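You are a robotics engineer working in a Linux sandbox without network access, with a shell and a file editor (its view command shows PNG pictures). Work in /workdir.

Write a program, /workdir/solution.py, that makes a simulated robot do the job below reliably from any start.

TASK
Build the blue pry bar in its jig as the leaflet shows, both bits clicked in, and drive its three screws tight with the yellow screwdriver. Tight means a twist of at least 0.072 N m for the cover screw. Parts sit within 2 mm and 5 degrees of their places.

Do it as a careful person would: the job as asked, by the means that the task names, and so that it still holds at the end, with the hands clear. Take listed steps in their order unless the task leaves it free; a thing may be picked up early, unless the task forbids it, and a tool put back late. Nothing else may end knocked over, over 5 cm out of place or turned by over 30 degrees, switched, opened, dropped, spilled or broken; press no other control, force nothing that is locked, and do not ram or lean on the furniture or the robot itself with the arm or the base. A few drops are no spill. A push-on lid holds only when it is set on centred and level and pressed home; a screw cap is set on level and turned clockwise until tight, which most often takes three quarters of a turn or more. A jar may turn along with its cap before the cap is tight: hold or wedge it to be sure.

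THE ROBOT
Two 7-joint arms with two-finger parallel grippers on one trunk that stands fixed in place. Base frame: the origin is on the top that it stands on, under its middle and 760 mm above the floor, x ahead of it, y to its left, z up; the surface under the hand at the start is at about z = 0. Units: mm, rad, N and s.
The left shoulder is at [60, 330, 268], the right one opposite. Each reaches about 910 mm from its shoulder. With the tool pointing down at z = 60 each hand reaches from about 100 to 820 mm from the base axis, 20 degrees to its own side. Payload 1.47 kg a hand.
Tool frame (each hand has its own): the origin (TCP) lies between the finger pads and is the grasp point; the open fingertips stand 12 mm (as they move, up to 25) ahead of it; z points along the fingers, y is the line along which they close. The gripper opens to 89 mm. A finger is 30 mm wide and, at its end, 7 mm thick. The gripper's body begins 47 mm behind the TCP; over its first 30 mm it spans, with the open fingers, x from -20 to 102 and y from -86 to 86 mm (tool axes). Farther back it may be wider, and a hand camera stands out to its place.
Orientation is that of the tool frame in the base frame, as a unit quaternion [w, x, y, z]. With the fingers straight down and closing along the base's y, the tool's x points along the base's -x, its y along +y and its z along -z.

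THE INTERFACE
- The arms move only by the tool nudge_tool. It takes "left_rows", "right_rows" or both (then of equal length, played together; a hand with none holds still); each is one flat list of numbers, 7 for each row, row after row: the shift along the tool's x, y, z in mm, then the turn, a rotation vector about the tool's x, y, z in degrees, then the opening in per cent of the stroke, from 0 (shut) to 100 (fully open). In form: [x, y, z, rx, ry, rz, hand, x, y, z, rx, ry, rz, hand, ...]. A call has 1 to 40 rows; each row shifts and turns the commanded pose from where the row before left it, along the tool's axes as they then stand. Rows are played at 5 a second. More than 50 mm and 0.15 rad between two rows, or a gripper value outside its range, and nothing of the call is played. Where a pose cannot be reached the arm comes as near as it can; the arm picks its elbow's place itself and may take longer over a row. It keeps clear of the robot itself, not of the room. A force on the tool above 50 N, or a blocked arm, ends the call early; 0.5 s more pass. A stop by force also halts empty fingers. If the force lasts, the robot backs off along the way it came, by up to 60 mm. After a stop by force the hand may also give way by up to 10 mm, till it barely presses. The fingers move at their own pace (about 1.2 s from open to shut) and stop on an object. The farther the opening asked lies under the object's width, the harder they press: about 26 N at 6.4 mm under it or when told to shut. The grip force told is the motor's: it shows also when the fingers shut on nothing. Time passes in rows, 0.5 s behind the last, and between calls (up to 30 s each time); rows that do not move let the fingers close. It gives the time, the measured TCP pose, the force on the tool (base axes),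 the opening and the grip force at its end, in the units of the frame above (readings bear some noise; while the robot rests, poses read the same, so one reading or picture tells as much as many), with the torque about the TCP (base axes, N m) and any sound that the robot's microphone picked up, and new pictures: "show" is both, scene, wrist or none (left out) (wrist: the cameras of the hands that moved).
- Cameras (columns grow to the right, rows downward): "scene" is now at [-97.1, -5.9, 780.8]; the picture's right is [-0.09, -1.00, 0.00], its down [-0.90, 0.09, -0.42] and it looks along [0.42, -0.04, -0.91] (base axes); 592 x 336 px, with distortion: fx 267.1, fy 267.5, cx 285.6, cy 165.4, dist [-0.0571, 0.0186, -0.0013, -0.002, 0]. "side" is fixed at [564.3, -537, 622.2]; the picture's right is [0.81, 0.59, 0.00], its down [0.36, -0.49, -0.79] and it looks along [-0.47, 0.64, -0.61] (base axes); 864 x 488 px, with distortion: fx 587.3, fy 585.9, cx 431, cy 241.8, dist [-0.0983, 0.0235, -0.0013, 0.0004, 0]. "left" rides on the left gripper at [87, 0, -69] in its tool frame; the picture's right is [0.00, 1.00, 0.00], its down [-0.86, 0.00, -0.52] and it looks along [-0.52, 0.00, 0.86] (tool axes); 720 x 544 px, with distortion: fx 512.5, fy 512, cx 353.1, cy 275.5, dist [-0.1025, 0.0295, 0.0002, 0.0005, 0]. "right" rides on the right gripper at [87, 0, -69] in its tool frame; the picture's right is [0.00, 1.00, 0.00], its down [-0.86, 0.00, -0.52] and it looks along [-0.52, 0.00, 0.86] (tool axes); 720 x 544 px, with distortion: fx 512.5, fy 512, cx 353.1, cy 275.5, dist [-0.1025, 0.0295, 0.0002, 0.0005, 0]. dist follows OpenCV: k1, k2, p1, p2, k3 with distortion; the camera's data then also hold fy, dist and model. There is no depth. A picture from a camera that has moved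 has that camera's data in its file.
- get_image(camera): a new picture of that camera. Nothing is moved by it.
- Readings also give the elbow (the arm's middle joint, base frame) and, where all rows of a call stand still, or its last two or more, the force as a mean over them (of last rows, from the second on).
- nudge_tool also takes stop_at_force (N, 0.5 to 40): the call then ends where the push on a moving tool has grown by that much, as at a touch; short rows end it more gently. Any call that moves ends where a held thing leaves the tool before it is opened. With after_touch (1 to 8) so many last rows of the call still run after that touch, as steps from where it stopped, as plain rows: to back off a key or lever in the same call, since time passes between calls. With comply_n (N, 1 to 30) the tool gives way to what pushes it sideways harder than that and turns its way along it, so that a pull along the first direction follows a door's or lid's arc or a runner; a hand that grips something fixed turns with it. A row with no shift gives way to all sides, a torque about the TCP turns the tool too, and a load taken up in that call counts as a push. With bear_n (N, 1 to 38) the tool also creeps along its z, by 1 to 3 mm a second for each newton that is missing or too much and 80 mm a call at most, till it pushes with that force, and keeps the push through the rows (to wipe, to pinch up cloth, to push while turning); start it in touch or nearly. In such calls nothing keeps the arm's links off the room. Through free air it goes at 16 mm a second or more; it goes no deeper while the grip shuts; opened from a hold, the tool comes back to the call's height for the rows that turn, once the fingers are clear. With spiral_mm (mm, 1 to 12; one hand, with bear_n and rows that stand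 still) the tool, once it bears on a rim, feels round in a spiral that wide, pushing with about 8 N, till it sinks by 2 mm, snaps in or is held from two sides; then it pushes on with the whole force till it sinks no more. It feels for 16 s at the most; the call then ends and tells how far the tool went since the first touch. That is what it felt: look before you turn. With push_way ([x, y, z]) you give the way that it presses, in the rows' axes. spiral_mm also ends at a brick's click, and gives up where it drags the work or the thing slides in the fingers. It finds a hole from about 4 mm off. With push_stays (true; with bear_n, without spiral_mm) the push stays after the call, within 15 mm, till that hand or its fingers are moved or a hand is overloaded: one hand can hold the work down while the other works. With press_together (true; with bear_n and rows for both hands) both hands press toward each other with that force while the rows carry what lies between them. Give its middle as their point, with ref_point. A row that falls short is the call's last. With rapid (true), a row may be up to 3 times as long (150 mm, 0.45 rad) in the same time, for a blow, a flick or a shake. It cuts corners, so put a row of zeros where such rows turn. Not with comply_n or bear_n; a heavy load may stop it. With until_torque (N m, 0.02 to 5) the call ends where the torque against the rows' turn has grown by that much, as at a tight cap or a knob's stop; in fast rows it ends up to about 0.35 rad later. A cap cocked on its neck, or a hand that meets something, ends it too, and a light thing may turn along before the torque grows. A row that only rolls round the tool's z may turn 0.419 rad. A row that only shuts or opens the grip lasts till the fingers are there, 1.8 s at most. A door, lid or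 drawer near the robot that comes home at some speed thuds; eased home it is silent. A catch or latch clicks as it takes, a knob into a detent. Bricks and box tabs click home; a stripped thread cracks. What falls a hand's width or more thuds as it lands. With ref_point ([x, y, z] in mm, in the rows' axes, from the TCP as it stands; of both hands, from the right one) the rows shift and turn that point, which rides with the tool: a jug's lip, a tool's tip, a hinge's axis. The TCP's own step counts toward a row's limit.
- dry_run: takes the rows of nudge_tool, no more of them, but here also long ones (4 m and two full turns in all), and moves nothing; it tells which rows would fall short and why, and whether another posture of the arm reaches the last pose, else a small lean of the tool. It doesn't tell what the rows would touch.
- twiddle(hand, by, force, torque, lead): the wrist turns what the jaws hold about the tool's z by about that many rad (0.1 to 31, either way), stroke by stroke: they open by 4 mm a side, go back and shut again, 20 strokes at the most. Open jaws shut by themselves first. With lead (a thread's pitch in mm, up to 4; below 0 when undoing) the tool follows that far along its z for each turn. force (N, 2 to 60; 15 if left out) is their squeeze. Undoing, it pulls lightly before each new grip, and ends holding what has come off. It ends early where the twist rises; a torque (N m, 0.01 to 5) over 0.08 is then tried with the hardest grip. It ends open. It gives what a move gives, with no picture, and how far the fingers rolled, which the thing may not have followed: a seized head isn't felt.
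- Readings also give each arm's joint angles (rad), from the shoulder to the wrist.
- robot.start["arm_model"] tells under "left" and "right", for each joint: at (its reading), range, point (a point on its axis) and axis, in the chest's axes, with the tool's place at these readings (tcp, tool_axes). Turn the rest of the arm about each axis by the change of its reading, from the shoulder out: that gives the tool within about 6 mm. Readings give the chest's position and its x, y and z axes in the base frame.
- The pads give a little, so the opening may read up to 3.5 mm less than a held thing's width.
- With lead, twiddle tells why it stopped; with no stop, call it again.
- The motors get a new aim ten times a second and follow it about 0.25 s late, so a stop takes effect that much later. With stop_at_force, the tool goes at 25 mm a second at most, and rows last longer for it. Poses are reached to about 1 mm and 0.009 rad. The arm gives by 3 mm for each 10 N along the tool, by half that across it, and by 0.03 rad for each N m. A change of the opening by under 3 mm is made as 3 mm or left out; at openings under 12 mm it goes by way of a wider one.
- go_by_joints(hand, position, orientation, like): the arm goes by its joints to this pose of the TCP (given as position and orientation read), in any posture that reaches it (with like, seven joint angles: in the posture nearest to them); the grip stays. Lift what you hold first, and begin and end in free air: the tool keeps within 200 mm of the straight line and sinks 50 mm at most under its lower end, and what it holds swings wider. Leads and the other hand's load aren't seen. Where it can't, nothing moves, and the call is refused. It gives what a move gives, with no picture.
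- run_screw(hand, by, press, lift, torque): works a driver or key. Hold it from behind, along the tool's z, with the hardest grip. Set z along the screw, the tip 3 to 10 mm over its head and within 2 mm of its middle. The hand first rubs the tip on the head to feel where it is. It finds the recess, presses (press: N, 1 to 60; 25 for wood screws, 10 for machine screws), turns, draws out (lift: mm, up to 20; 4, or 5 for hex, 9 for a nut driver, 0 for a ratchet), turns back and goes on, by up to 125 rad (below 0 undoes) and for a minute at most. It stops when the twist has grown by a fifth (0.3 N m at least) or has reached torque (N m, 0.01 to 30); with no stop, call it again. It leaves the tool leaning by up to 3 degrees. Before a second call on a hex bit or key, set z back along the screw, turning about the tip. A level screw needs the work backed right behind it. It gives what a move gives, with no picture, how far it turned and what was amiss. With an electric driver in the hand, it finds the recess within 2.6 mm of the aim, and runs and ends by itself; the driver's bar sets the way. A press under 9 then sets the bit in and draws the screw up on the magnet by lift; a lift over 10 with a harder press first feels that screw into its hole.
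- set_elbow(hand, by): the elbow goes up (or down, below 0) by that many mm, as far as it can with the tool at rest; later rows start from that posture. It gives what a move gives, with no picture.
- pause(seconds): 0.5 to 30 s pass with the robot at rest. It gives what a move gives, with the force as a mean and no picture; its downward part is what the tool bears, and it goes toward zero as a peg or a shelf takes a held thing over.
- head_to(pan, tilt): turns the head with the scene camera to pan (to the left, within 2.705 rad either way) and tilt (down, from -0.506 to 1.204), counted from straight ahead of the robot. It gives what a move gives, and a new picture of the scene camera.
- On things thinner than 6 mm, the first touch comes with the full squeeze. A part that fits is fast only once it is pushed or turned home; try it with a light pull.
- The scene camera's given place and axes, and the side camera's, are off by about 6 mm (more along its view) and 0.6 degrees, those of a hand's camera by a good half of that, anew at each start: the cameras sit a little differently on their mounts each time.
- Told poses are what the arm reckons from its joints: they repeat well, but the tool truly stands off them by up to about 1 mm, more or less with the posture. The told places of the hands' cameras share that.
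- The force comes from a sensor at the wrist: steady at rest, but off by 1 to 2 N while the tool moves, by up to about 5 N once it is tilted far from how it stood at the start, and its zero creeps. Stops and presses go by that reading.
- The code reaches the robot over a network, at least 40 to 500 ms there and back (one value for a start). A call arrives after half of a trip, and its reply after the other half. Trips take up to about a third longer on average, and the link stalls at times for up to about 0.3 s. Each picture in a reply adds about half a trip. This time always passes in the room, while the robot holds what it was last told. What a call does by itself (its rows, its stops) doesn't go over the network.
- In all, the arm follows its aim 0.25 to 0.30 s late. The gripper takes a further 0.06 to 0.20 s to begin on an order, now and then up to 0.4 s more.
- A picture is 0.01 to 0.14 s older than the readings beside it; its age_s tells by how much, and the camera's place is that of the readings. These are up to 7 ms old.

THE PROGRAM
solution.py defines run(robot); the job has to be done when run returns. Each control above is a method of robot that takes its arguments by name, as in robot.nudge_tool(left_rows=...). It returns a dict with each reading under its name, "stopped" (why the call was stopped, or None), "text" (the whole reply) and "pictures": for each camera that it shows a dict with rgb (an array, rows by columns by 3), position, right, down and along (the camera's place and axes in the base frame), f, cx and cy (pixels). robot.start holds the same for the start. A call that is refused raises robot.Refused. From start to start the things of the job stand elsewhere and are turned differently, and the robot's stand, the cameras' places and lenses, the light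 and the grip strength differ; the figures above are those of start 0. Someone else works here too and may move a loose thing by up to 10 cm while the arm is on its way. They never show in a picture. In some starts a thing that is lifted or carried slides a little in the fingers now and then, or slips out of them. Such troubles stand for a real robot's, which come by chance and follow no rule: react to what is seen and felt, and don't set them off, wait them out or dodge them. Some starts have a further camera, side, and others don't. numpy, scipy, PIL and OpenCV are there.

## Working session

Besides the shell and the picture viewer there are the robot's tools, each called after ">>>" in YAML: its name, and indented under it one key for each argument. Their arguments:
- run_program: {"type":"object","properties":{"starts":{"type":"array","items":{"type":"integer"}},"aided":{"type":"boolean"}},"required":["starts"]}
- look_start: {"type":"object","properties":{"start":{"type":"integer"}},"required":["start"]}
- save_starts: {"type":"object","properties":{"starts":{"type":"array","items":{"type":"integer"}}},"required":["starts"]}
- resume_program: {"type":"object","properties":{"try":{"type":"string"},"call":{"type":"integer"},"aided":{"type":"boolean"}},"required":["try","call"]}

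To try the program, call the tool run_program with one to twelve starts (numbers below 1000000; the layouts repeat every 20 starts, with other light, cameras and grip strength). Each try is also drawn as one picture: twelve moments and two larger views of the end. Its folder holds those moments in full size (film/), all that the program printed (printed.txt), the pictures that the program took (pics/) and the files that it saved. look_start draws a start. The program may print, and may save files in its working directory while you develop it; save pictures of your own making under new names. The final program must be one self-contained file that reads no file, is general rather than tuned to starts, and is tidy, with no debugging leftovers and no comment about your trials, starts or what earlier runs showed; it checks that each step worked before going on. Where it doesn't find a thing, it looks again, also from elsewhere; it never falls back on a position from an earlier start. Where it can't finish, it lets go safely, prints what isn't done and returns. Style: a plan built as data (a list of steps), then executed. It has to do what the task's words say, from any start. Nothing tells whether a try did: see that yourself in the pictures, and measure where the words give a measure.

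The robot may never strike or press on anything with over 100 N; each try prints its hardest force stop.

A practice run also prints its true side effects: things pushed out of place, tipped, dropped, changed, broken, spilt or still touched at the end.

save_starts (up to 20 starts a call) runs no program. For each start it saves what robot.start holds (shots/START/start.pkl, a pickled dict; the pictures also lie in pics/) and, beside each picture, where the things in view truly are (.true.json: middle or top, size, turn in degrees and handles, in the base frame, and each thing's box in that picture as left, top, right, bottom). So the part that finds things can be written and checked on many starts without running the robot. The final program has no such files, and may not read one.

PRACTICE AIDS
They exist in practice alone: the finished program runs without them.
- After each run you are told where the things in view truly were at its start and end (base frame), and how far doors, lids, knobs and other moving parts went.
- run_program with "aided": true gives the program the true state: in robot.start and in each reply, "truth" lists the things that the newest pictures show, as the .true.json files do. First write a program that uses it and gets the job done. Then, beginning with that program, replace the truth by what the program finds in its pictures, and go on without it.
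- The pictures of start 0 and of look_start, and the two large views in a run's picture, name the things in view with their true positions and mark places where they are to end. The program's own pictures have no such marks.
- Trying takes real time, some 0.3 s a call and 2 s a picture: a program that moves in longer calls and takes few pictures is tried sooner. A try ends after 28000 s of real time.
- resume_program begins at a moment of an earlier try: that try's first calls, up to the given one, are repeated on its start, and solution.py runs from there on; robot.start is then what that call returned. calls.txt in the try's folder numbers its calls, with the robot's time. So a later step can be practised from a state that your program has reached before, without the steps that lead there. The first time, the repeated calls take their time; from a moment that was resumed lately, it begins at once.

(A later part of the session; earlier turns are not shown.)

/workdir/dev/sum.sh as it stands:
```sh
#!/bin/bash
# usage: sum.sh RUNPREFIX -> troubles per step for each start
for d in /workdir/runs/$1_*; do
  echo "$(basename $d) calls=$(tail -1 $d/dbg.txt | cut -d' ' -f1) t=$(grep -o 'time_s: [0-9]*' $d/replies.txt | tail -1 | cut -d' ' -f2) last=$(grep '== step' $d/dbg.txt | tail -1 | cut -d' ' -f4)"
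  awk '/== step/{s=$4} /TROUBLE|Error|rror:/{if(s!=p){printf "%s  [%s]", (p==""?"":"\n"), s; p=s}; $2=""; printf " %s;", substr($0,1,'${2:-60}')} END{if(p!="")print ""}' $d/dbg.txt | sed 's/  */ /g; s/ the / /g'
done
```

>>> run_program:
  starts: [120,121,122,123,124,125,126,127,128,129,130,131]
  aided: true

```text
start 120: the program did not end by itself; ended at 96 s after 35 calls; force stops 0; side effects: none; picture: runs/032_start120/film.png
truly, at the start (base frame, mm): pry bar jig middle [195.0, -109.0, 15.0], turned -118.0 degrees; pry bar back plate middle [249.0, 180.0, 24.0], turned 92.0 degrees; pry bar core middle [290.0, 176.0, 19.0], turned -88.0 degrees; pry bar cover plate middle [332.0, 183.0, 17.0], turned -88.0 degrees; pocket clip middle [204.0, 247.0, 19.0], turned -88.0 degrees; red banded bit middle [205.0, 193.0, 19.0], turned -88.0 degrees; green banded bit middle [207.0, 162.0, 19.0], turned -88.0 degrees; cover screw middle [201.0, 29.0, 8.0], turned -154.0 degrees; cover screw middle [209.0, 101.0, 18.0], turned -88.0 degrees; cover screw middle [210.0, 73.0, 18.0], turned -88.0 degrees; pry bar leaflet middle [475.0, 0.0, 133.0], turned -90.0 degrees; steel parts dish middle [360.0, 405.0, 21.0], turned -90.0 degrees; polishing cloth middle [630.0, 431.0, 1.0], its own corners [[524.0, 532.0, 1.0], [526.0, 337.0, 1.0], [724.0, 337.0, 2.0], [721.0, 532.0, 2.0]], 100% lying open; tip-end screw middle [491.0, 588.0, 25.0], turned -88.0 degrees; kitchen scale tare button middle [392.0, 570.0, 19.0], slid to -0.0 (shut 0.0, open 2.0); cross screwdriver middle [321.0, -167.0, 15.0], turned -97.0 degrees
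truly, at the end (base frame, mm): pry bar jig middle [195.0, -109.0, 15.0], turned -118.0 degrees; pry bar back plate middle [228.0, 70.0, 14.0], turned 150.0 degrees; pry bar core middle [290.0, 176.0, 19.0], turned -88.0 degrees; pry bar cover plate middle [332.0, 183.0, 17.0], turned -88.0 degrees; pocket clip middle [204.0, 247.0, 19.0], turned -88.0 degrees; red banded bit middle [205.0, 193.0, 19.0], turned -88.0 degrees; green banded bit middle [207.0, 162.0, 19.0], turned -88.0 degrees; cover screw middle [201.0, 29.0, 8.0], turned -154.0 degrees; cover screw middle [209.0, 101.0, 18.0], turned -88.0 degrees; cover screw middle [210.0, 72.0, 18.0], turned -93.0 degrees; cross screwdriver middle [321.0, -167.0, 15.0], turned -97.0 degrees; pry bar leaflet middle [475.0, 0.0, 133.0], turned -90.0 degrees; parts board middle [269.0, 175.0, 11.0], turned -88.0 degrees; cross screwdriver middle [304.0, -385.0, 11.0], turned 3.0 degrees; flat screwdriver middle [309.0, -435.0, 11.0], turned -2.0 degrees; magnetic bit handle middle [294.0, -485.0, 11.0], turned 1.0 degrees
truly, parts that move: kitchen scale tare button slides from 0 (shut) to 2 (open) mm: -0 at the start, -0 to -0 on the way, -0 at the end; calliper slide slides from 0 (shut) to 100 (open) mm: -0 at the start, -0 to -0 on the way, -0 at the end

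start 121: the program did not end by itself; ended at 199 s after 56 calls; force stops 0; side effects: none; picture: runs/032_start121/film.png
truly, at the start (base frame, mm): pry bar jig middle [235.0, -200.0, 15.0], turned -90.0 degrees; pry bar back plate middle [333.0, 129.0, 27.0], turned 99.0 degrees; pry bar core middle [287.0, 69.0, 19.0], turned -90.0 degrees; pry bar cover plate middle [329.0, 75.0, 17.0], turned -90.0 degrees; pocket clip middle [203.0, 144.0, 19.0], turned -90.0 degrees; red banded bit middle [203.0, 90.0, 19.0], turned -90.0 degrees; green banded bit middle [203.0, 59.0, 19.0], turned -90.0 degrees; cover screw middle [203.0, 26.0, 18.0], turned -90.0 degrees; cover screw middle [203.0, -2.0, 18.0], turned -90.0 degrees; cover screw middle [202.0, -30.0, 18.0], turned -90.0 degrees; pry bar leaflet middle [475.0, -100.0, 133.0], turned -90.0 degrees; cross screwdriver middle [337.0, -257.0, 15.0], turned -86.0 degrees; steel parts dish middle [360.0, 305.0, 21.0], turned -90.0 degrees; parts board middle [266.0, 69.0, 11.0], turned -90.0 degrees; threadlocker cap middle [585.0, -430.0, 67.0], turned -80.0 degrees; threadlocker stick middle [585.0, -430.0, 34.0], turned -80.0 degrees
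truly, at the end (base frame, mm): pry bar jig middle [235.0, -200.0, 15.0], turned -90.0 degrees; pry bar back plate middle [238.0, -184.0, 34.0], turned -90.0 degrees; pry bar core middle [244.0, -183.0, 39.0], turned -92.0 degrees; pry bar cover plate middle [329.0, 75.0, 17.0], turned -91.0 degrees; pocket clip middle [203.0, 144.0, 19.0], turned -90.0 degrees; red banded bit middle [203.0, 90.0, 19.0], turned -90.0 degrees; green banded bit middle [203.0, 59.0, 19.0], turned -90.0 degrees; cover screw middle [203.0, 26.0, 18.0], turned -90.0 degrees; cover screw middle [203.0, -2.0, 18.0], turned -90.0 degrees; cover screw middle [202.0, -30.0, 18.0], turned -90.0 degrees; pry bar leaflet middle [478.0, -99.0, 133.0], turned -90.0 degrees; cross screwdriver middle [337.0, -257.0, 15.0], turned -86.0 degrees; parts board middle [266.0, 69.0, 11.0], turned -90.0 degrees; steel parts dish middle [360.0, 305.0, 21.0], turned -90.0 degrees; threadlocker stick middle [585.0, -430.0, 34.0], turned -80.0 degrees; size eight star bit middle [472.0, -482.0, 23.0], turned 0.0 degrees
truly, parts that move: calliper slide slides from 0 (shut) to 100 (open) mm: -0 at the start, -0 to -0 on the way, -0 at the end; kitchen scale tare button slides from 0 (shut) to 2 (open) mm: -0 at the start, -0 to -0 on the way, -0 at the end

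start 122: the program did not end by itself; ended at 431 s after 130 calls; force stops 0; side effects: none; picture: runs/032_start122/film.png
truly, at the start (base frame, mm): pry bar jig middle [198.0, -257.0, 15.0], turned -90.0 degrees; pry bar back plate middle [247.0, 93.0, 24.0], turned -92.0 degrees; pry bar core middle [289.0, 86.0, 19.0], turned -92.0 degrees; pry bar cover plate middle [331.0, 90.0, 17.0], turned -92.0 degrees; pocket clip middle [207.0, 163.0, 19.0], turned -92.0 degrees; red banded bit middle [205.0, 109.0, 19.0], turned -92.0 degrees; green banded bit middle [204.0, 78.0, 19.0], turned -92.0 degrees; cover screw middle [218.0, -71.0, 8.0], turned -38.0 degrees; cover screw middle [202.0, 17.0, 18.0], turned -92.0 degrees; cover screw middle [202.0, -11.0, 18.0], turned -92.0 degrees; pry bar leaflet middle [475.0, -100.0, 133.0], turned -90.0 degrees; threadlocker cap middle [585.0, -430.0, 67.0], turned -80.0 degrees; wristwatch middle [610.0, -240.0, 5.0], turned -93.0 degrees; threadlocker stick middle [585.0, -430.0, 34.0], turned -80.0 degrees; cross screwdriver middle [302.0, -266.0, 15.0], turned -102.0 degrees; size eight star bit middle [472.0, -482.0, 23.0], turned 0.0 degrees
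truly, at the end (base frame, mm): pry bar jig middle [226.0, -256.0, 15.0], turned -91.0 degrees; pry bar back plate middle [227.0, -243.0, 30.0], turned -92.0 degrees; pry bar core middle [226.0, -257.0, 29.0], turned -92.0 degrees; pry bar cover plate middle [276.0, -89.0, 6.0], turned -91.0 degrees; pocket clip middle [207.0, 163.0, 19.0], turned -92.0 degrees; red banded bit middle [227.0, -254.0, 31.0], turned -92.0 degrees; green banded bit middle [226.0, -285.0, 30.0], turned -92.0 degrees; cover screw middle [218.0, -71.0, 8.0], turned -38.0 degrees; cover screw middle [202.0, 17.0, 18.0], turned -92.0 degrees; cover screw middle [202.0, -11.0, 18.0], turned -92.0 degrees; cross screwdriver middle [302.0, -266.0, 15.0], turned -102.0 degrees; cross screwdriver middle [304.0, -485.0, 11.0], turned 3.0 degrees; pry bar leaflet middle [475.0, -100.0, 133.0], turned -90.0 degrees; flat screwdriver middle [309.0, -535.0, 11.0], turned -2.0 degrees; parts board middle [268.0, 87.0, 11.0], turned -92.0 degrees; magnetic bit handle middle [294.0, -585.0, 11.0], turned 1.0 degrees
truly, parts that move: calliper slide slides from 0 (shut) to 100 (open) mm: -0 at the start, -0 to -0 on the way, -0 at the end; kitchen scale tare button slides from 0 (shut) to 2 (open) mm: -0 at the start, -0 to -0 on the way, -0 at the end

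start 123: the program ran to its end; ended at 953 s after 310 calls; force stops 5, the hardest at 73 N; side effects: pb screw3 is still touched; pressed on desk with the arm or base; picture: runs/032_start123/film.png
truly, at the start (base frame, mm): pry bar jig middle [195.0, -146.0, 15.0], turned -87.0 degrees; pry bar back plate middle [242.0, 185.0, 24.0], turned -94.0 degrees; pry bar core middle [284.0, 177.0, 19.0], turned -94.0 degrees; pry bar cover plate middle [326.0, 180.0, 17.0], turned -94.0 degrees; pocket clip middle [205.0, 257.0, 19.0], turned -94.0 degrees; red banded bit middle [201.0, 203.0, 19.0], turned -94.0 degrees; green banded bit middle [199.0, 172.0, 19.0], turned -94.0 degrees; cover screw middle [194.0, 33.0, 8.0], turned -161.0 degrees; cover screw middle [195.0, 111.0, 18.0], turned -94.0 degrees; tip-end screw middle [437.0, 591.0, 25.0], turned -103.0 degrees; steel parts dish middle [360.0, 405.0, 21.0], turned -90.0 degrees; pry bar leaflet middle [475.0, 0.0, 133.0], turned -90.0 degrees; cross bit middle [443.0, 615.0, 24.0], turned -103.0 degrees; kitchen scale tare button middle [337.0, 599.0, 19.0], slid to -0.0 (shut 0.0, open 2.0); pocket pry bar middle [448.0, 638.0, 22.0], turned -103.0 degrees; flat bit middle [451.0, 649.0, 24.0], turned -103.0 degrees
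truly, at the end (base frame, mm): pry bar jig middle [195.0, -146.0, 15.0], turned -87.0 degrees; pry bar back plate middle [194.0, -132.0, 30.0], turned -87.0 degrees; pry bar core middle [195.0, -146.0, 29.0], turned -87.0 degrees; pry bar cover plate middle [195.0, -132.0, 33.0], turned -87.0 degrees; pocket clip middle [192.0, -86.0, 38.0], turned -86.0 degrees; red banded bit middle [195.0, -142.0, 31.0], turned -87.0 degrees; green banded bit middle [197.0, -172.0, 30.0], turned -87.0 degrees; cover screw middle [191.0, -67.0, 35.0], turned 112.0 degrees; cover screw middle [195.0, 108.0, 18.0], turned -94.0 degrees; cover screw middle [257.0, 185.0, 134.0], turned 144.0 degrees; parts board middle [263.0, 176.0, 11.0], turned -94.0 degrees; vernier calliper middle [219.0, 452.0, 3.0], turned -90.0 degrees; pry bar leaflet middle [475.0, 0.0, 133.0], turned -90.0 degrees; steel parts dish middle [387.0, 442.0, 21.0], turned -90.0 degrees; calliper slide middle [231.0, 499.0, 4.0], slid to -0.0 (shut 0.0, open 100.0); cross screwdriver middle [328.0, -163.0, 15.0], turned -83.0 degrees
truly, parts that move: kitchen scale tare button slides from 0 (shut) to 2 (open) mm: -0 at the start, -0 to -0 on the way, -0 at the end; calliper slide slides from 0 (shut) to 100 (open) mm: -0 at the start, -0 to -0 on the way, -0 at the end
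Could not set the middle screw in its hole: the right hand stopped short: stopped in row 3 (left hand): the force on the tool passed its limit at 50 N (the readings are from after the stop) (hand on the other arm); the commanded pose is now the measured one.
Could not take the hands clear: the right hand stopped short: stopped in row 3 (left hand): the arm was blocked (hand on the other arm); the commanded pose is now the measured one.
Not done: set the middle screw in its hole; set the front screw in its hole; take the hands clear.

start 124: the program ran to its end; ended at 1091 s after 350 calls; force stops 0; side effects: none; picture: runs/032_start124/film.png
truly, at the start (base frame, mm): pry bar jig middle [185.0, -250.0, 15.0], turned -90.0 degrees; pry bar back plate middle [181.0, 39.0, 24.0], turned -88.0 degrees; pry bar core middle [224.0, 35.0, 19.0], turned -88.0 degrees; pry bar cover plate middle [265.0, 42.0, 17.0], turned -88.0 degrees; pocket clip middle [137.0, 106.0, 19.0], turned -88.0 degrees; red banded bit middle [139.0, 52.0, 19.0], turned -88.0 degrees; green banded bit middle [140.0, 21.0, 19.0], turned -88.0 degrees; cover screw middle [147.0, -109.0, 8.0], turned 80.0 degrees; cover screw middle [177.0, -118.0, 8.0], turned 8.0 degrees; cover screw middle [144.0, -68.0, 18.0], turned -88.0 degrees; threadlocker cap middle [535.0, -480.0, 67.0], turned -80.0 degrees; size eight star bit middle [422.0, -532.0, 23.0], turned 0.0 degrees; two millimetre hex bit middle [448.0, -532.0, 23.0], turned 0.0 degrees; size ten star bit middle [422.0, -556.0, 23.0], turned 0.0 degrees; two and a half millimetre hex bit middle [448.0, -556.0, 23.0], turned 0.0 degrees; size fifteen star bit middle [422.0, -580.0, 23.0], turned 0.0 degrees
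truly, at the end (base frame, mm): pry bar jig middle [227.0, -248.0, 15.0], turned -92.0 degrees; pry bar back plate middle [228.0, -235.0, 30.0], turned -91.0 degrees; pry bar core middle [228.0, -249.0, 29.0], turned -91.0 degrees; pry bar cover plate middle [228.0, -235.0, 33.0], turned -91.0 degrees; pocket clip middle [229.0, -189.0, 38.0], turned -91.0 degrees; red banded bit middle [228.0, -246.0, 30.0], turned -91.0 degrees; green banded bit middle [227.0, -276.0, 30.0], turned -91.0 degrees; cover screw middle [229.0, -170.0, 35.0], turned -48.0 degrees; cover screw middle [228.0, -224.0, 34.0], turned -100.0 degrees; cover screw middle [226.0, -306.0, 34.0], turned 90.0 degrees
truly, parts that move: calliper slide slides from 0 (shut) to 100 (open) mm: -0 at the start, -0 to -0 on the way, -0 at the end; kitchen scale tare button slides from 0 (shut) to 2 (open) mm: -0 at the start, -0 to -0 on the way, -0 at the end; surface cleaner bottle trigger turns from 0 (shut) to 20 (open) degrees: -0 at the start, -0 to -0 on the way, -0 at the end
Could not set the front screw in its hole: the left hand stopped short: out of reach.
Not done: set the front screw in its hole.

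start 125: the program ran to its end; ended at 1220 s after 255 calls; force stops 0; side effects: none; picture: runs/032_start125/film.png
truly, at the start (base frame, mm): pry bar jig middle [210.0, -197.0, 15.0], turned -84.0 degrees; pry bar back plate middle [254.0, 70.0, 24.0], turned -90.0 degrees; pry bar core middle [296.0, 65.0, 19.0], turned -90.0 degrees; pry bar cover plate middle [338.0, 71.0, 17.0], turned -90.0 degrees; pocket clip middle [212.0, 139.0, 19.0], turned -90.0 degrees; red banded bit middle [212.0, 85.0, 19.0], turned -90.0 degrees; green banded bit middle [212.0, 54.0, 19.0], turned -90.0 degrees; cover screw middle [212.0, 21.0, 18.0], turned -90.0 degrees; cover screw middle [212.0, -7.0, 18.0], turned -90.0 degrees; cover screw middle [212.0, -35.0, 18.0], turned -90.0 degrees; pry bar leaflet middle [475.0, -100.0, 133.0], turned -90.0 degrees; cross screwdriver middle [336.0, -262.0, 15.0], turned -90.0 degrees; threadlocker cap middle [585.0, -430.0, 67.0], turned -80.0 degrees; size eight star bit middle [472.0, -482.0, 23.0], turned 0.0 degrees; parts board middle [275.0, 65.0, 11.0], turned -90.0 degrees; threadlocker stick middle [585.0, -430.0, 34.0], turned -80.0 degrees
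truly, at the end (base frame, mm): pry bar jig middle [210.0, -197.0, 15.0], turned -84.0 degrees; pry bar back plate middle [208.0, -184.0, 30.0], turned -84.0 degrees; pry bar core middle [210.0, -198.0, 29.0], turned -83.0 degrees; pry bar cover plate middle [209.0, -184.0, 33.0], turned -83.0 degrees; pocket clip middle [196.0, 64.0, 11.0], turned -97.0 degrees; red banded bit middle [210.0, -195.0, 30.0], turned -83.0 degrees; green banded bit middle [213.0, -224.0, 30.0], turned -83.0 degrees; cover screw middle [208.0, 21.0, 18.0], turned -90.0 degrees; cover screw middle [208.0, -7.0, 18.0], turned -90.0 degrees; cover screw middle [208.0, -35.0, 18.0], turned -89.0 degrees
truly, parts that move: calliper slide slides from 0 (shut) to 100 (open) mm: -0 at the start, -0 to -0 on the way, -0 at the end; kitchen scale tare button slides from 0 (shut) to 2 (open) mm: -0 at the start, -0 to -0 on the way, -0 at the end
Could not set the clip on the rear pin: a finger met something at the clip.
Not done: set the clip on the rear pin; look over the bench again; set the rear screw in its hole; set the middle screw in its hole; set the front screw in its hole.

start 126: the program did not end by itself; ended at 533 s after 150 calls; force stops 0; side effects: none; picture: runs/032_start126/film.png
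truly, at the start (base frame, mm): pry bar jig middle [235.0, -250.0, 15.0], turned -90.0 degrees; pry bar back plate middle [254.0, 24.0, 24.0], turned -89.0 degrees; pry bar core middle [296.0, 20.0, 19.0], turned -89.0 degrees; pry bar cover plate middle [338.0, 27.0, 17.0], turned -89.0 degrees; pocket clip middle [210.0, 92.0, 19.0], turned -89.0 degrees; red banded bit middle [212.0, 38.0, 19.0], turned -89.0 degrees; green banded bit middle [212.0, 7.0, 19.0], turned -89.0 degrees; cover screw middle [213.0, -26.0, 18.0], turned -89.0 degrees; cover screw middle [214.0, -54.0, 18.0], turned -89.0 degrees; cover screw middle [215.0, -82.0, 18.0], turned -89.0 degrees; pry bar leaflet middle [475.0, -150.0, 133.0], turned -90.0 degrees; parts board middle [275.0, 19.0, 11.0], turned -89.0 degrees; cross screwdriver middle [309.0, -318.0, 15.0], turned -88.0 degrees; steel parts dish middle [360.0, 255.0, 21.0], turned -90.0 degrees; threadlocker cap middle [585.0, -480.0, 67.0], turned -80.0 degrees; size eight star bit middle [472.0, -532.0, 23.0], turned 0.0 degrees
truly, at the end (base frame, mm): pry bar jig middle [235.0, -250.0, 15.0], turned -90.0 degrees; pry bar back plate middle [235.0, -237.0, 30.0], turned -90.0 degrees; pry bar core middle [234.0, -251.0, 29.0], turned -90.0 degrees; pry bar cover plate middle [282.0, -200.0, 1.0], turned -91.0 degrees; pocket clip middle [210.0, 92.0, 19.0], turned -89.0 degrees; red banded bit middle [234.0, -248.0, 30.0], turned -90.0 degrees; green banded bit middle [234.0, -278.0, 30.0], turned -90.0 degrees; cover screw middle [213.0, -26.0, 18.0], turned -89.0 degrees; cover screw middle [214.0, -54.0, 18.0], turned -89.0 degrees; cover screw middle [215.0, -82.0, 18.0], turned -89.0 degrees; cross screwdriver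 middle [309.0, -318.0, 15.0], turned -88.0 degrees; pry bar leaflet middle [475.0, -150.0, 133.0], turned -90.0 degrees; parts board middle [275.0, 19.0, 11.0], turned -89.0 degrees; cross screwdriver middle [304.0, -535.0, 11.0], turned 3.0 degrees; flat screwdriver middle [309.0, -585.0, 11.0], turned -2.0 degrees; size ten star bit middle [472.0, -556.0, 23.0], turned 0.0 degrees
truly, parts that move: calliper slide slides from 0 (shut) to 100 (open) mm: -0 at the start, -0 to -0 on the way, -0 at the end; kitchen scale tare button slides from 0 (shut) to 2 (open) mm: -0 at the start, -0 to -0 on the way, -0 at the end

start 127: the program ran to its end; ended at 656 s after 201 calls; force stops 0; side effects: none; picture: runs/032_start127/film.png
truly, at the start (base frame, mm): pry bar jig middle [206.0, -150.0, 15.0], turned -100.0 degrees; pry bar back plate middle [242.0, 164.0, 24.0], turned -92.0 degrees; pry bar core middle [283.0, 157.0, 19.0], turned -92.0 degrees; pry bar cover plate middle [325.0, 162.0, 17.0], turned -92.0 degrees; pocket clip middle [202.0, 234.0, 19.0], turned -92.0 degrees; red banded bit middle [200.0, 180.0, 19.0], turned -92.0 degrees; green banded bit middle [199.0, 149.0, 19.0], turned -92.0 degrees; cover screw middle [198.0, 116.0, 18.0], turned -92.0 degrees; cover screw middle [197.0, 88.0, 18.0], turned -92.0 degrees; cover screw middle [196.0, 60.0, 18.0], turned -92.0 degrees; pry bar leaflet middle [475.0, 0.0, 133.0], turned -90.0 degrees; steel parts dish middle [360.0, 405.0, 21.0], turned -90.0 degrees; wristwatch middle [610.0, -140.0, 5.0], turned -93.0 degrees; bunch of keys middle [630.0, 40.0, 3.0], turned -60.0 degrees; cross screwdriver middle [319.0, -170.0, 15.0], turned -103.0 degrees; torch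 middle [700.0, -130.0, 22.0], turned -86.0 degrees
truly, at the end (base frame, mm): pry bar jig middle [206.0, -150.0, 15.0], turned -100.0 degrees; pry bar back plate middle [208.0, -137.0, 30.0], turned -100.0 degrees; pry bar core middle [206.0, -151.0, 29.0], turned -100.0 degrees; pry bar cover plate middle [208.0, -138.0, 33.0], turned -100.0 degrees; pocket clip middle [216.0, -92.0, 38.0], turned -99.0 degrees; red banded bit middle [207.0, -148.0, 30.0], turned -100.0 degrees; green banded bit middle [201.0, -177.0, 30.0], turned -100.0 degrees; cover screw middle [196.0, -207.0, 34.0], turned 173.0 degrees; cover screw middle [220.0, -73.0, 35.0], turned 170.0 degrees; cover screw middle [210.0, -126.0, 34.0], turned 169.0 degrees
truly, parts that move: calliper slide slides from 0 (shut) to 100 (open) mm: -0 at the start, -0 to -0 on the way, -0 at the end
The pry bar is built.

start 128: the program did not end by itself; ended at 219 s after 54 calls; force stops 0; side effects: none; picture: runs/032_start128/film.png
truly, at the start (base frame, mm): pry bar jig middle [218.0, -177.0, 15.0], turned -65.0 degrees; pry bar back plate middle [254.0, 70.0, 24.0], turned -90.0 degrees; pry bar core middle [296.0, 65.0, 19.0], turned -90.0 degrees; pry bar cover plate middle [338.0, 71.0, 17.0], turned -90.0 degrees; pocket clip middle [212.0, 139.0, 19.0], turned -90.0 degrees; red banded bit middle [212.0, 85.0, 19.0], turned -90.0 degrees; green banded bit middle [212.0, 54.0, 19.0], turned -90.0 degrees; cover screw middle [212.0, 21.0, 18.0], turned -90.0 degrees; cover screw middle [212.0, -7.0, 18.0], turned -90.0 degrees; cover screw middle [212.0, -35.0, 18.0], turned -90.0 degrees; pry bar leaflet middle [475.0, -100.0, 133.0], turned -90.0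 degrees; cross screwdriver middle [331.0, -259.0, 15.0], turned -88.0 degrees; parts board middle [275.0, 65.0, 11.0], turned -90.0 degrees; threadlocker cap middle [585.0, -430.0, 67.0], turned -80.0 degrees; bunch of keys middle [630.0, -60.0, 3.0], turned -60.0 degrees; steel parts dish middle [360.0, 305.0, 21.0], turned -90.0 degrees
truly, at the end (base frame, mm): pry bar jig middle [218.0, -177.0, 15.0], turned -65.0 degrees; pry bar back plate middle [212.0, -165.0, 30.0], turned -65.0 degrees; pry bar core middle [221.0, -175.0, 37.0], turned -66.0 degrees; pry bar cover plate middle [338.0, 71.0, 17.0], turned -90.0 degrees; pocket clip middle [212.0, 139.0, 19.0], turned -90.0 degrees; red banded bit middle [212.0, 85.0, 19.0], turned -90.0 degrees; green banded bit middle [212.0, 54.0, 19.0], turned -90.0 degrees; cover screw middle [212.0, 21.0, 18.0], turned -90.0 degrees; cover screw middle [212.0, -7.0, 18.0], turned -90.0 degrees; cover screw middle [212.0, -35.0, 18.0], turned -90.0 degrees; cross screwdriver middle [331.0, -259.0, 15.0], turned -88.0 degrees; pry bar leaflet middle [475.0, -100.0, 133.0], turned -90.0 degrees; parts board middle [275.0, 65.0, 11.0], turned -90.0 degrees; cross screwdriver middle [304.0, -485.0, 11.0], turned 3.0 degrees; flat screwdriver middle [309.0, -535.0, 11.0], turned -2.0 degrees; size eight star bit middle [472.0, -482.0, 23.0], turned 0.0 degrees
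truly, parts that move: calliper slide slides from 0 (shut) to 100 (open) mm: -0 at the start, -0 to -0 on the way, -0 at the end

start 129: the program did not end by itself; ended at 131 s after 38 calls; force stops 0; side effects: none; picture: runs/032_start129/film.png
truly, at the start (base frame, mm): pry bar jig middle [235.0, -200.0, 15.0], turned -90.0 degrees; pry bar back plate middle [244.0, 87.0, 24.0], turned -91.0 degrees; pry bar core middle [286.0, 81.0, 19.0], turned -91.0 degrees; pry bar cover plate middle [328.0, 85.0, 17.0], turned -91.0 degrees; pocket clip middle [203.0, 157.0, 19.0], turned -91.0 degrees; red banded bit middle [202.0, 103.0, 19.0], turned -91.0 degrees; green banded bit middle [201.0, 72.0, 19.0], turned -91.0 degrees; cover screw middle [209.0, -70.0, 8.0], turned -4.0 degrees; cover screw middle [200.0, 11.0, 18.0], turned -91.0 degrees; cover screw middle [199.0, -17.0, 18.0], turned -91.0 degrees; steel parts dish middle [360.0, 305.0, 21.0], turned -90.0 degrees; pry bar leaflet middle [473.0, -118.0, 133.0], turned -90.0 degrees; parts board middle [265.0, 81.0, 11.0], turned -91.0 degrees; cross screwdriver middle [323.0, -266.0, 15.0], turned -97.0 degrees; wallet middle [660.0, 70.0, 9.0], turned -83.0 degrees; polishing cloth middle [630.0, 331.0, 1.0], its own corners [[524.0, 431.0, 1.0], [527.0, 237.0, 1.0], [724.0, 237.0, 2.0], [722.0, 432.0, 2.0]], 100% lying open
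truly, at the end (base frame, mm): pry bar jig middle [235.0, -200.0, 15.0], turned -90.0 degrees; pry bar back plate middle [243.0, -66.0, 30.0], turned -93.0 degrees; pry bar core middle [286.0, 81.0, 19.0], turned -91.0 degrees; pry bar cover plate middle [328.0, 85.0, 17.0], turned -91.0 degrees; pocket clip middle [203.0, 157.0, 19.0], turned -91.0 degrees; red banded bit middle [202.0, 103.0, 19.0], turned -91.0 degrees; green banded bit middle [201.0, 72.0, 19.0], turned -91.0 degrees; cover screw middle [209.0, -70.0, 8.0], turned -4.0 degrees; cover screw middle [200.0, 11.0, 18.0], turned -91.0 degrees; cover screw middle [199.0, -17.0, 18.0], turned -91.0 degrees; parts board middle [265.0, 81.0, 11.0], turned -91.0 degrees; pry bar leaflet middle [473.0, -118.0, 133.0], turned -90.0 degrees; cross screwdriver middle [323.0, -266.0, 15.0], turned -97.0 degrees; steel parts dish middle [360.0, 305.0, 21.0], turned -90.0 degrees; wristwatch middle [610.0, -240.0, 5.0], turned -93.0 degrees; cross screwdriver middle [304.0, -485.0, 11.0], turned 3.0 degrees
truly, parts that move: calliper slide slides from 0 (shut) to 100 (open) mm: -0 at the start, -0 to -0 on the way, -0 at the end; kitchen scale tare button slides from 0 (shut) to 2 (open) mm: -0 at the start, -0 to -0 on the way, -0 at the end

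start 130: the program ran to its end; ended at 1049 s after 286 calls; force stops 0; side effects: none; picture: runs/032_start130/film.png
truly, at the start (base frame, mm): pry bar jig middle [167.0, -279.0, 15.0], turned 96.0 degrees; pry bar back plate middle [196.0, 19.0, 24.0], turned -94.0 degrees; pry bar core middle [246.0, -35.0, 19.0], turned -90.0 degrees; pry bar cover plate middle [288.0, -29.0, 17.0], turned -90.0 degrees; pocket clip middle [162.0, 39.0, 19.0], turned -90.0 degrees; red banded bit middle [162.0, -15.0, 19.0], turned -90.0 degrees; green banded bit middle [162.0, -45.0, 19.0], turned -90.0 degrees; cover screw middle [162.0, -79.0, 18.0], turned -90.0 degrees; cover screw middle [162.0, -107.0, 18.0], turned -90.0 degrees; cover screw middle [144.0, -146.0, 16.0], turned -70.0 degrees; pry bar leaflet middle [425.0, -200.0, 133.0], turned -90.0 degrees; parts board middle [225.0, -35.0, 11.0], turned -90.0 degrees; threadlocker cap middle [535.0, -530.0, 67.0], turned -80.0 degrees; size eight star bit middle [422.0, -582.0, 23.0], turned 0.0 degrees; wallet middle [610.0, -30.0, 9.0], turned -83.0 degrees; two millimetre hex bit middle [448.0, -582.0, 23.0], turned 0.0 degrees
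truly, at the end (base frame, mm): pry bar jig middle [224.0, -275.0, 15.0], turned 92.0 degrees; pry bar back plate middle [225.0, -289.0, 30.0], turned 92.0 degrees; pry bar core middle [224.0, -276.0, 29.0], turned 92.0 degrees; pry bar cover plate middle [225.0, -284.0, 38.0], turned 96.0 degrees; pocket clip middle [162.0, 40.0, 19.0], turned -90.0 degrees; red banded bit middle [224.0, -280.0, 30.0], turned 92.0 degrees; green banded bit middle [223.0, -250.0, 30.0], turned 92.0 degrees; cover screw middle [162.0, -79.0, 18.0], turned -90.0 degrees; cover screw middle [162.0, -107.0, 18.0], turned -90.0 degrees; cover screw middle [144.0, -146.0, 16.0], turned -70.0 degrees
truly, parts that move: calliper slide slides from 0 (shut) to 100 (open) mm: -0 at the start, -0 to -0 on the way, -0 at the end; kitchen scale tare button slides from 0 (shut) to 2 (open) mm: -0 at the start, -0 to -0 on the way, -0 at the end; surface cleaner bottle trigger turns from 0 (shut) to 20 (open) degrees: -0 at the start, -0 to -0 on the way, -0 at the end
Could not set the cover plate over the pins: the jig is not in sight.
Not done: set the cover plate over the pins; set the clip on the rear pin; look over the bench again; set the rear screw in its hole; set the middle screw in its hole; set the front screw in its hole.

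start 131: the program did not end by itself; ended at 117 s after 41 calls; force stops 0; side effects: none; picture: runs/032_start131/film.png
truly, at the start (base frame, mm): pry bar jig middle [236.0, -222.0, 15.0], turned 88.0 degrees; pry bar back plate middle [335.0, 50.0, 27.0], turned 88.0 degrees; pry bar core middle [296.0, 65.0, 19.0], turned -90.0 degrees; pry bar cover plate middle [338.0, 70.0, 17.0], turned -90.0 degrees; pocket clip middle [212.0, 139.0, 19.0], turned -90.0 degrees; red banded bit middle [212.0, 85.0, 19.0], turned -90.0 degrees; green banded bit middle [212.0, 54.0, 19.0], turned -90.0 degrees; cover screw middle [213.0, 21.0, 18.0], turned -90.0 degrees; cover screw middle [212.0, -7.0, 18.0], turned -90.0 degrees; cover screw middle [212.0, -35.0, 18.0], turned -90.0 degrees; pry bar leaflet middle [475.0, -100.0, 133.0], turned -90.0 degrees; cross screwdriver middle [328.0, -261.0, 15.0], turned -90.0 degrees; steel parts dish middle [360.0, 305.0, 21.0], turned -90.0 degrees; parts board middle [275.0, 65.0, 11.0], turned -90.0 degrees; threadlocker cap middle [585.0, -430.0, 67.0], turned -80.0 degrees; wallet middle [660.0, 70.0, 9.0], turned -83.0 degrees
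truly, at the end (base frame, mm): pry bar jig middle [236.0, -222.0, 15.0], turned 88.0 degrees; pry bar back plate middle [236.0, -238.0, 33.0], turned 88.0 degrees; pry bar core middle [296.0, 65.0, 19.0], turned -90.0 degrees; pry bar cover plate middle [337.0, 70.0, 17.0], turned -90.0 degrees; pocket clip middle [212.0, 139.0, 19.0], turned -90.0 degrees; red banded bit middle [212.0, 85.0, 19.0], turned -90.0 degrees; green banded bit middle [212.0, 54.0, 19.0], turned -90.0 degrees; cover screw middle [212.0, 21.0, 18.0], turned -90.0 degrees; cover screw middle [212.0, -7.0, 18.0], turned -90.0 degrees; cover screw middle [212.0, -35.0, 18.0], turned -90.0 degrees; cross screwdriver middle [328.0, -261.0, 15.0], turned -90.0 degrees; pry bar leaflet middle [475.0, -100.0, 133.0], turned -90.0 degrees; cross screwdriver middle [304.0, -485.0, 11.0], turned 3.0 degrees; flat screwdriver middle [309.0, -535.0, 11.0], turned -2.0 degrees; parts board middle [275.0, 65.0, 11.0], turned -90.0 degrees; magnetic bit handle middle [294.0, -585.0, 11.0], turned 1.0 degrees
truly, parts that move: calliper slide slides from 0 (shut) to 100 (open) mm: -0 at the start, -0 to -0 on the way, -0 at the end; kitchen scale tare button slides from 0 (shut) to 2 (open) mm: -0 at the start, -0 to -0 on the way, -0 at the end
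```

```bash
cd /workdir; dev/sum.sh 032; for s in 120 121 122 126 128 129 131; do echo $s; tail -2 runs/032_start$s/dbg.txt | cut -c1-150; cat runs/032_start$s/printed.txt | tail -3; done; dmesg 2>/dev/null | tail -5; ls runs/032_start120
```

```text
032_start120 calls=#35 t=95 last=5
 [5] #25 slip;
032_start121 calls=#53 t=198 last=6
 [5] #26 slip;
 [6] #43 slip;
032_start122 calls=#130 t=430 last=11
 [5] #39 slip;
 [7] #70 slip;
 [11] #120 slip;
032_start123 calls=#310 t=952 last=17
 [5] #25 slip;
 [7] #82 slip;
 [14] #202 rear screw does not go into its seat;
 [15] #228 middle screw is not where it was; #239 a finger met something at middle screw; #269 left hand stopped short: stopped in row 2 (left ha; #271 right hand stopped short: stopped in row 9 (left h; #273 right hand stopped short: stopped in row 3 (left h; #275 right hand stopped short: stopped in row 3 (left h; #277 right hand stopped short: stopped in row 3 (left h; #279 right hand stopped short: stopped in row 3 (left h;
 [16] #281 right hand stopped short: stopped in row 3 (left h; #283 right hand stopped short: stopped in row 3 (left h; #285 right hand stopped short: stopped in row 3 (left h; #287 right hand stopped short: stopped in row 3 (left h; #289 right hand stopped short: stopped in row 4 (right ; #291 right hand stopped short: stopped in row 3 (left h; #293 right hand stopped short: stopped in row 3 (left h; #295 right hand stopped short: stopped in row 3 (left h;
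 [17] #296 left hand stopped short: stopped in row 4 (right h; #298 right hand stopped short: stopped in row 5 (left h; #300 right hand stopped short: stopped in row 5 (right ; #302 right hand stopped short: stopped in row 5 (left h; #304 right hand stopped short: stopped in row 3 (left h; #306 right hand stopped short: stopped in row 3 (left h; #308 right hand stopped short: stopped in row 3 (left h; #310 right hand stopped short: stopped in row 3 (left h;
032_start124 calls=#346 t=1090 last=18
 [6] #73 left hand stopped short: stopped in row 6 (left han;
 [12] #184 slip;
 [14] #211 slip;
 [15] #278 slip;
 [16] #315 left hand stopped short: out of reach; #318 left hand stopped short: out of reach; #320 left hand stopped short: out of reach; #322 left hand stopped short: out of reach; #324 left hand stopped short: out of reach; #326 left hand stopped short: out of reach; #328 left hand stopped short: out of reach; #330 left hand stopped short: out of reach;
 [17] #332 left hand stopped short: out of reach; #334 left hand stopped short: out of reach; #336 left hand stopped short: out of reach; #338 left hand stopped short: out of reach; #340 left hand stopped short: out of reach; #342 left hand stopped short: out of reach; #344 left hand stopped short: out of reach; #346 left hand stopped short: out of reach;
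032_start125 calls=#252 t=1219 last=14
 [7] #57 slip;
 [12] #134 slip; #149 a finger met something at clip; #163 a finger met something at clip; #177 a finger met something at clip; #197 a finger met something at clip; #211 a finger met something at clip; #231 a finger met something at clip; #245 a finger met something at clip;
032_start126 calls=#150 t=532 last=11
 [9] #88 slip;
 [11] #140 slip;
032_start127 calls=#197 t=655 last=17
 [9] #81 green bit is not in its seat;
 [16] #187 slip;
032_start128 calls=#54 t=218 last=6
 [6] #38 slip; #46 jig is not in sight;
032_start129 calls=#35 t=131 last=5
 [5] #25 slip;
032_start130 calls=#283 t=1049 last=13
 [5] #64 back plate is not where it was; #74 back plate is not where it was;
 [7] #127 slip;
 [11] #191 slip; #199 jig is not in sight; #205 jig is not in sight; #211 jig is not in sight; #217 jig is not in sight; #223 jig is not in sight; #229 jig is not in sight; #235 jig is not in sight;
 [12] #241 jig is not in sight; #247 jig is not in sight; #253 jig is not in sight; #259 jig is not in sight; #265 jig is not in sight; #271 jig is not in sight; #277 jig is not in sight; #283 jig is not in sight;
032_start131 calls=#41 t=116 last=5
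 [5] #31 slip;
120
#35   jig 0.94 [194.5 -109.5 0.3|0.0 -0.2 -118.4]
#35   placed 0.10 0.19 [0.2 0.0 1.1|0.0 -0.0 0.2] [0.2 0.0 1.1|0.0 -0.0 0.2]
121
#53 core rummaged 0.51 [382.6 17.8 19.4|-106.1 -4.5 91.3] 0.50 [382.2 59.9 21.1|106.8 -7.4 -92.3] 0.49 [382.6 10.4 19.8|107.2 -4.8 -91.5] 0.49 [382.3 
#53   grip 337 right 20.80 [366.9 -128.0 47.8|-180.0 0.0 -93.5] 12.29 12 6.59 False
122
#130   jig 0.80 [226.1 -256.0 -0.7|0.0 -0.0 -91.6]
#130   placed 0.56 0.26 [-0.1 0.1 -2.5|0.2 0.6 0.0] [0.4 0.1 -2.5|0.2 0.6 0.0]
126
#150   jig 0.66 [235.1 -249.8 -0.4|0.2 0.2 -90.1]
#150   placed 0.70 0.25 [0.1 -0.2 -2.9|-0.2 0.1 0.2] [0.4 -0.2 -2.9|-0.2 0.1 0.1]
128
#54   jig 0.77 [217.9 -176.9 0.0|0.1 -0.0 -65.1]
#54   placed 0.33 0.21 [0.3 0.5 1.8|-0.1 0.3 -0.4] [0.4 0.5 1.8|-0.1 0.3 -0.2]
129
#35 back plate rummaged 0.58 [241.0 -67.2 22.7|-28.8 -6.3 -92.8] 0.58 [240.9 -67.1 22.9|-26.0 -7.7 -92.9] 0.51 [242.9 -66.9 26.0|151.2 -6.3 -92.8] 0.5
#35   grip 330 right 22.39 [251.8 -63.9 41.8|151.2 -6.3 -92.8] 22.00 12 5.50 True
131
#41   jig 0.83 [235.6 -221.2 -0.9|-0.1 -0.1 87.8]
#41   placed 0.88 0.98 [-2.0 0.0 2.2|0.3 1.8 -0.2] [-2.0 0.0 2.2|0.3 1.8 -0.2]
calls.txt
dbg.txt
film
film.png
pics
printed.txt
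replies.txt
solution.py
state00.pkl
state01.pkl
state02.pkl
state03.pkl
state04.pkl
state05.pkl
v007.pkl
v008.pkl
v009.pkl
v016.pkl
v017.pkl
v018.pkl
v019.pkl
v020.pkl
v031.pkl
v032.pkl
v033.pkl
v034.pkl
v035.pkl
```

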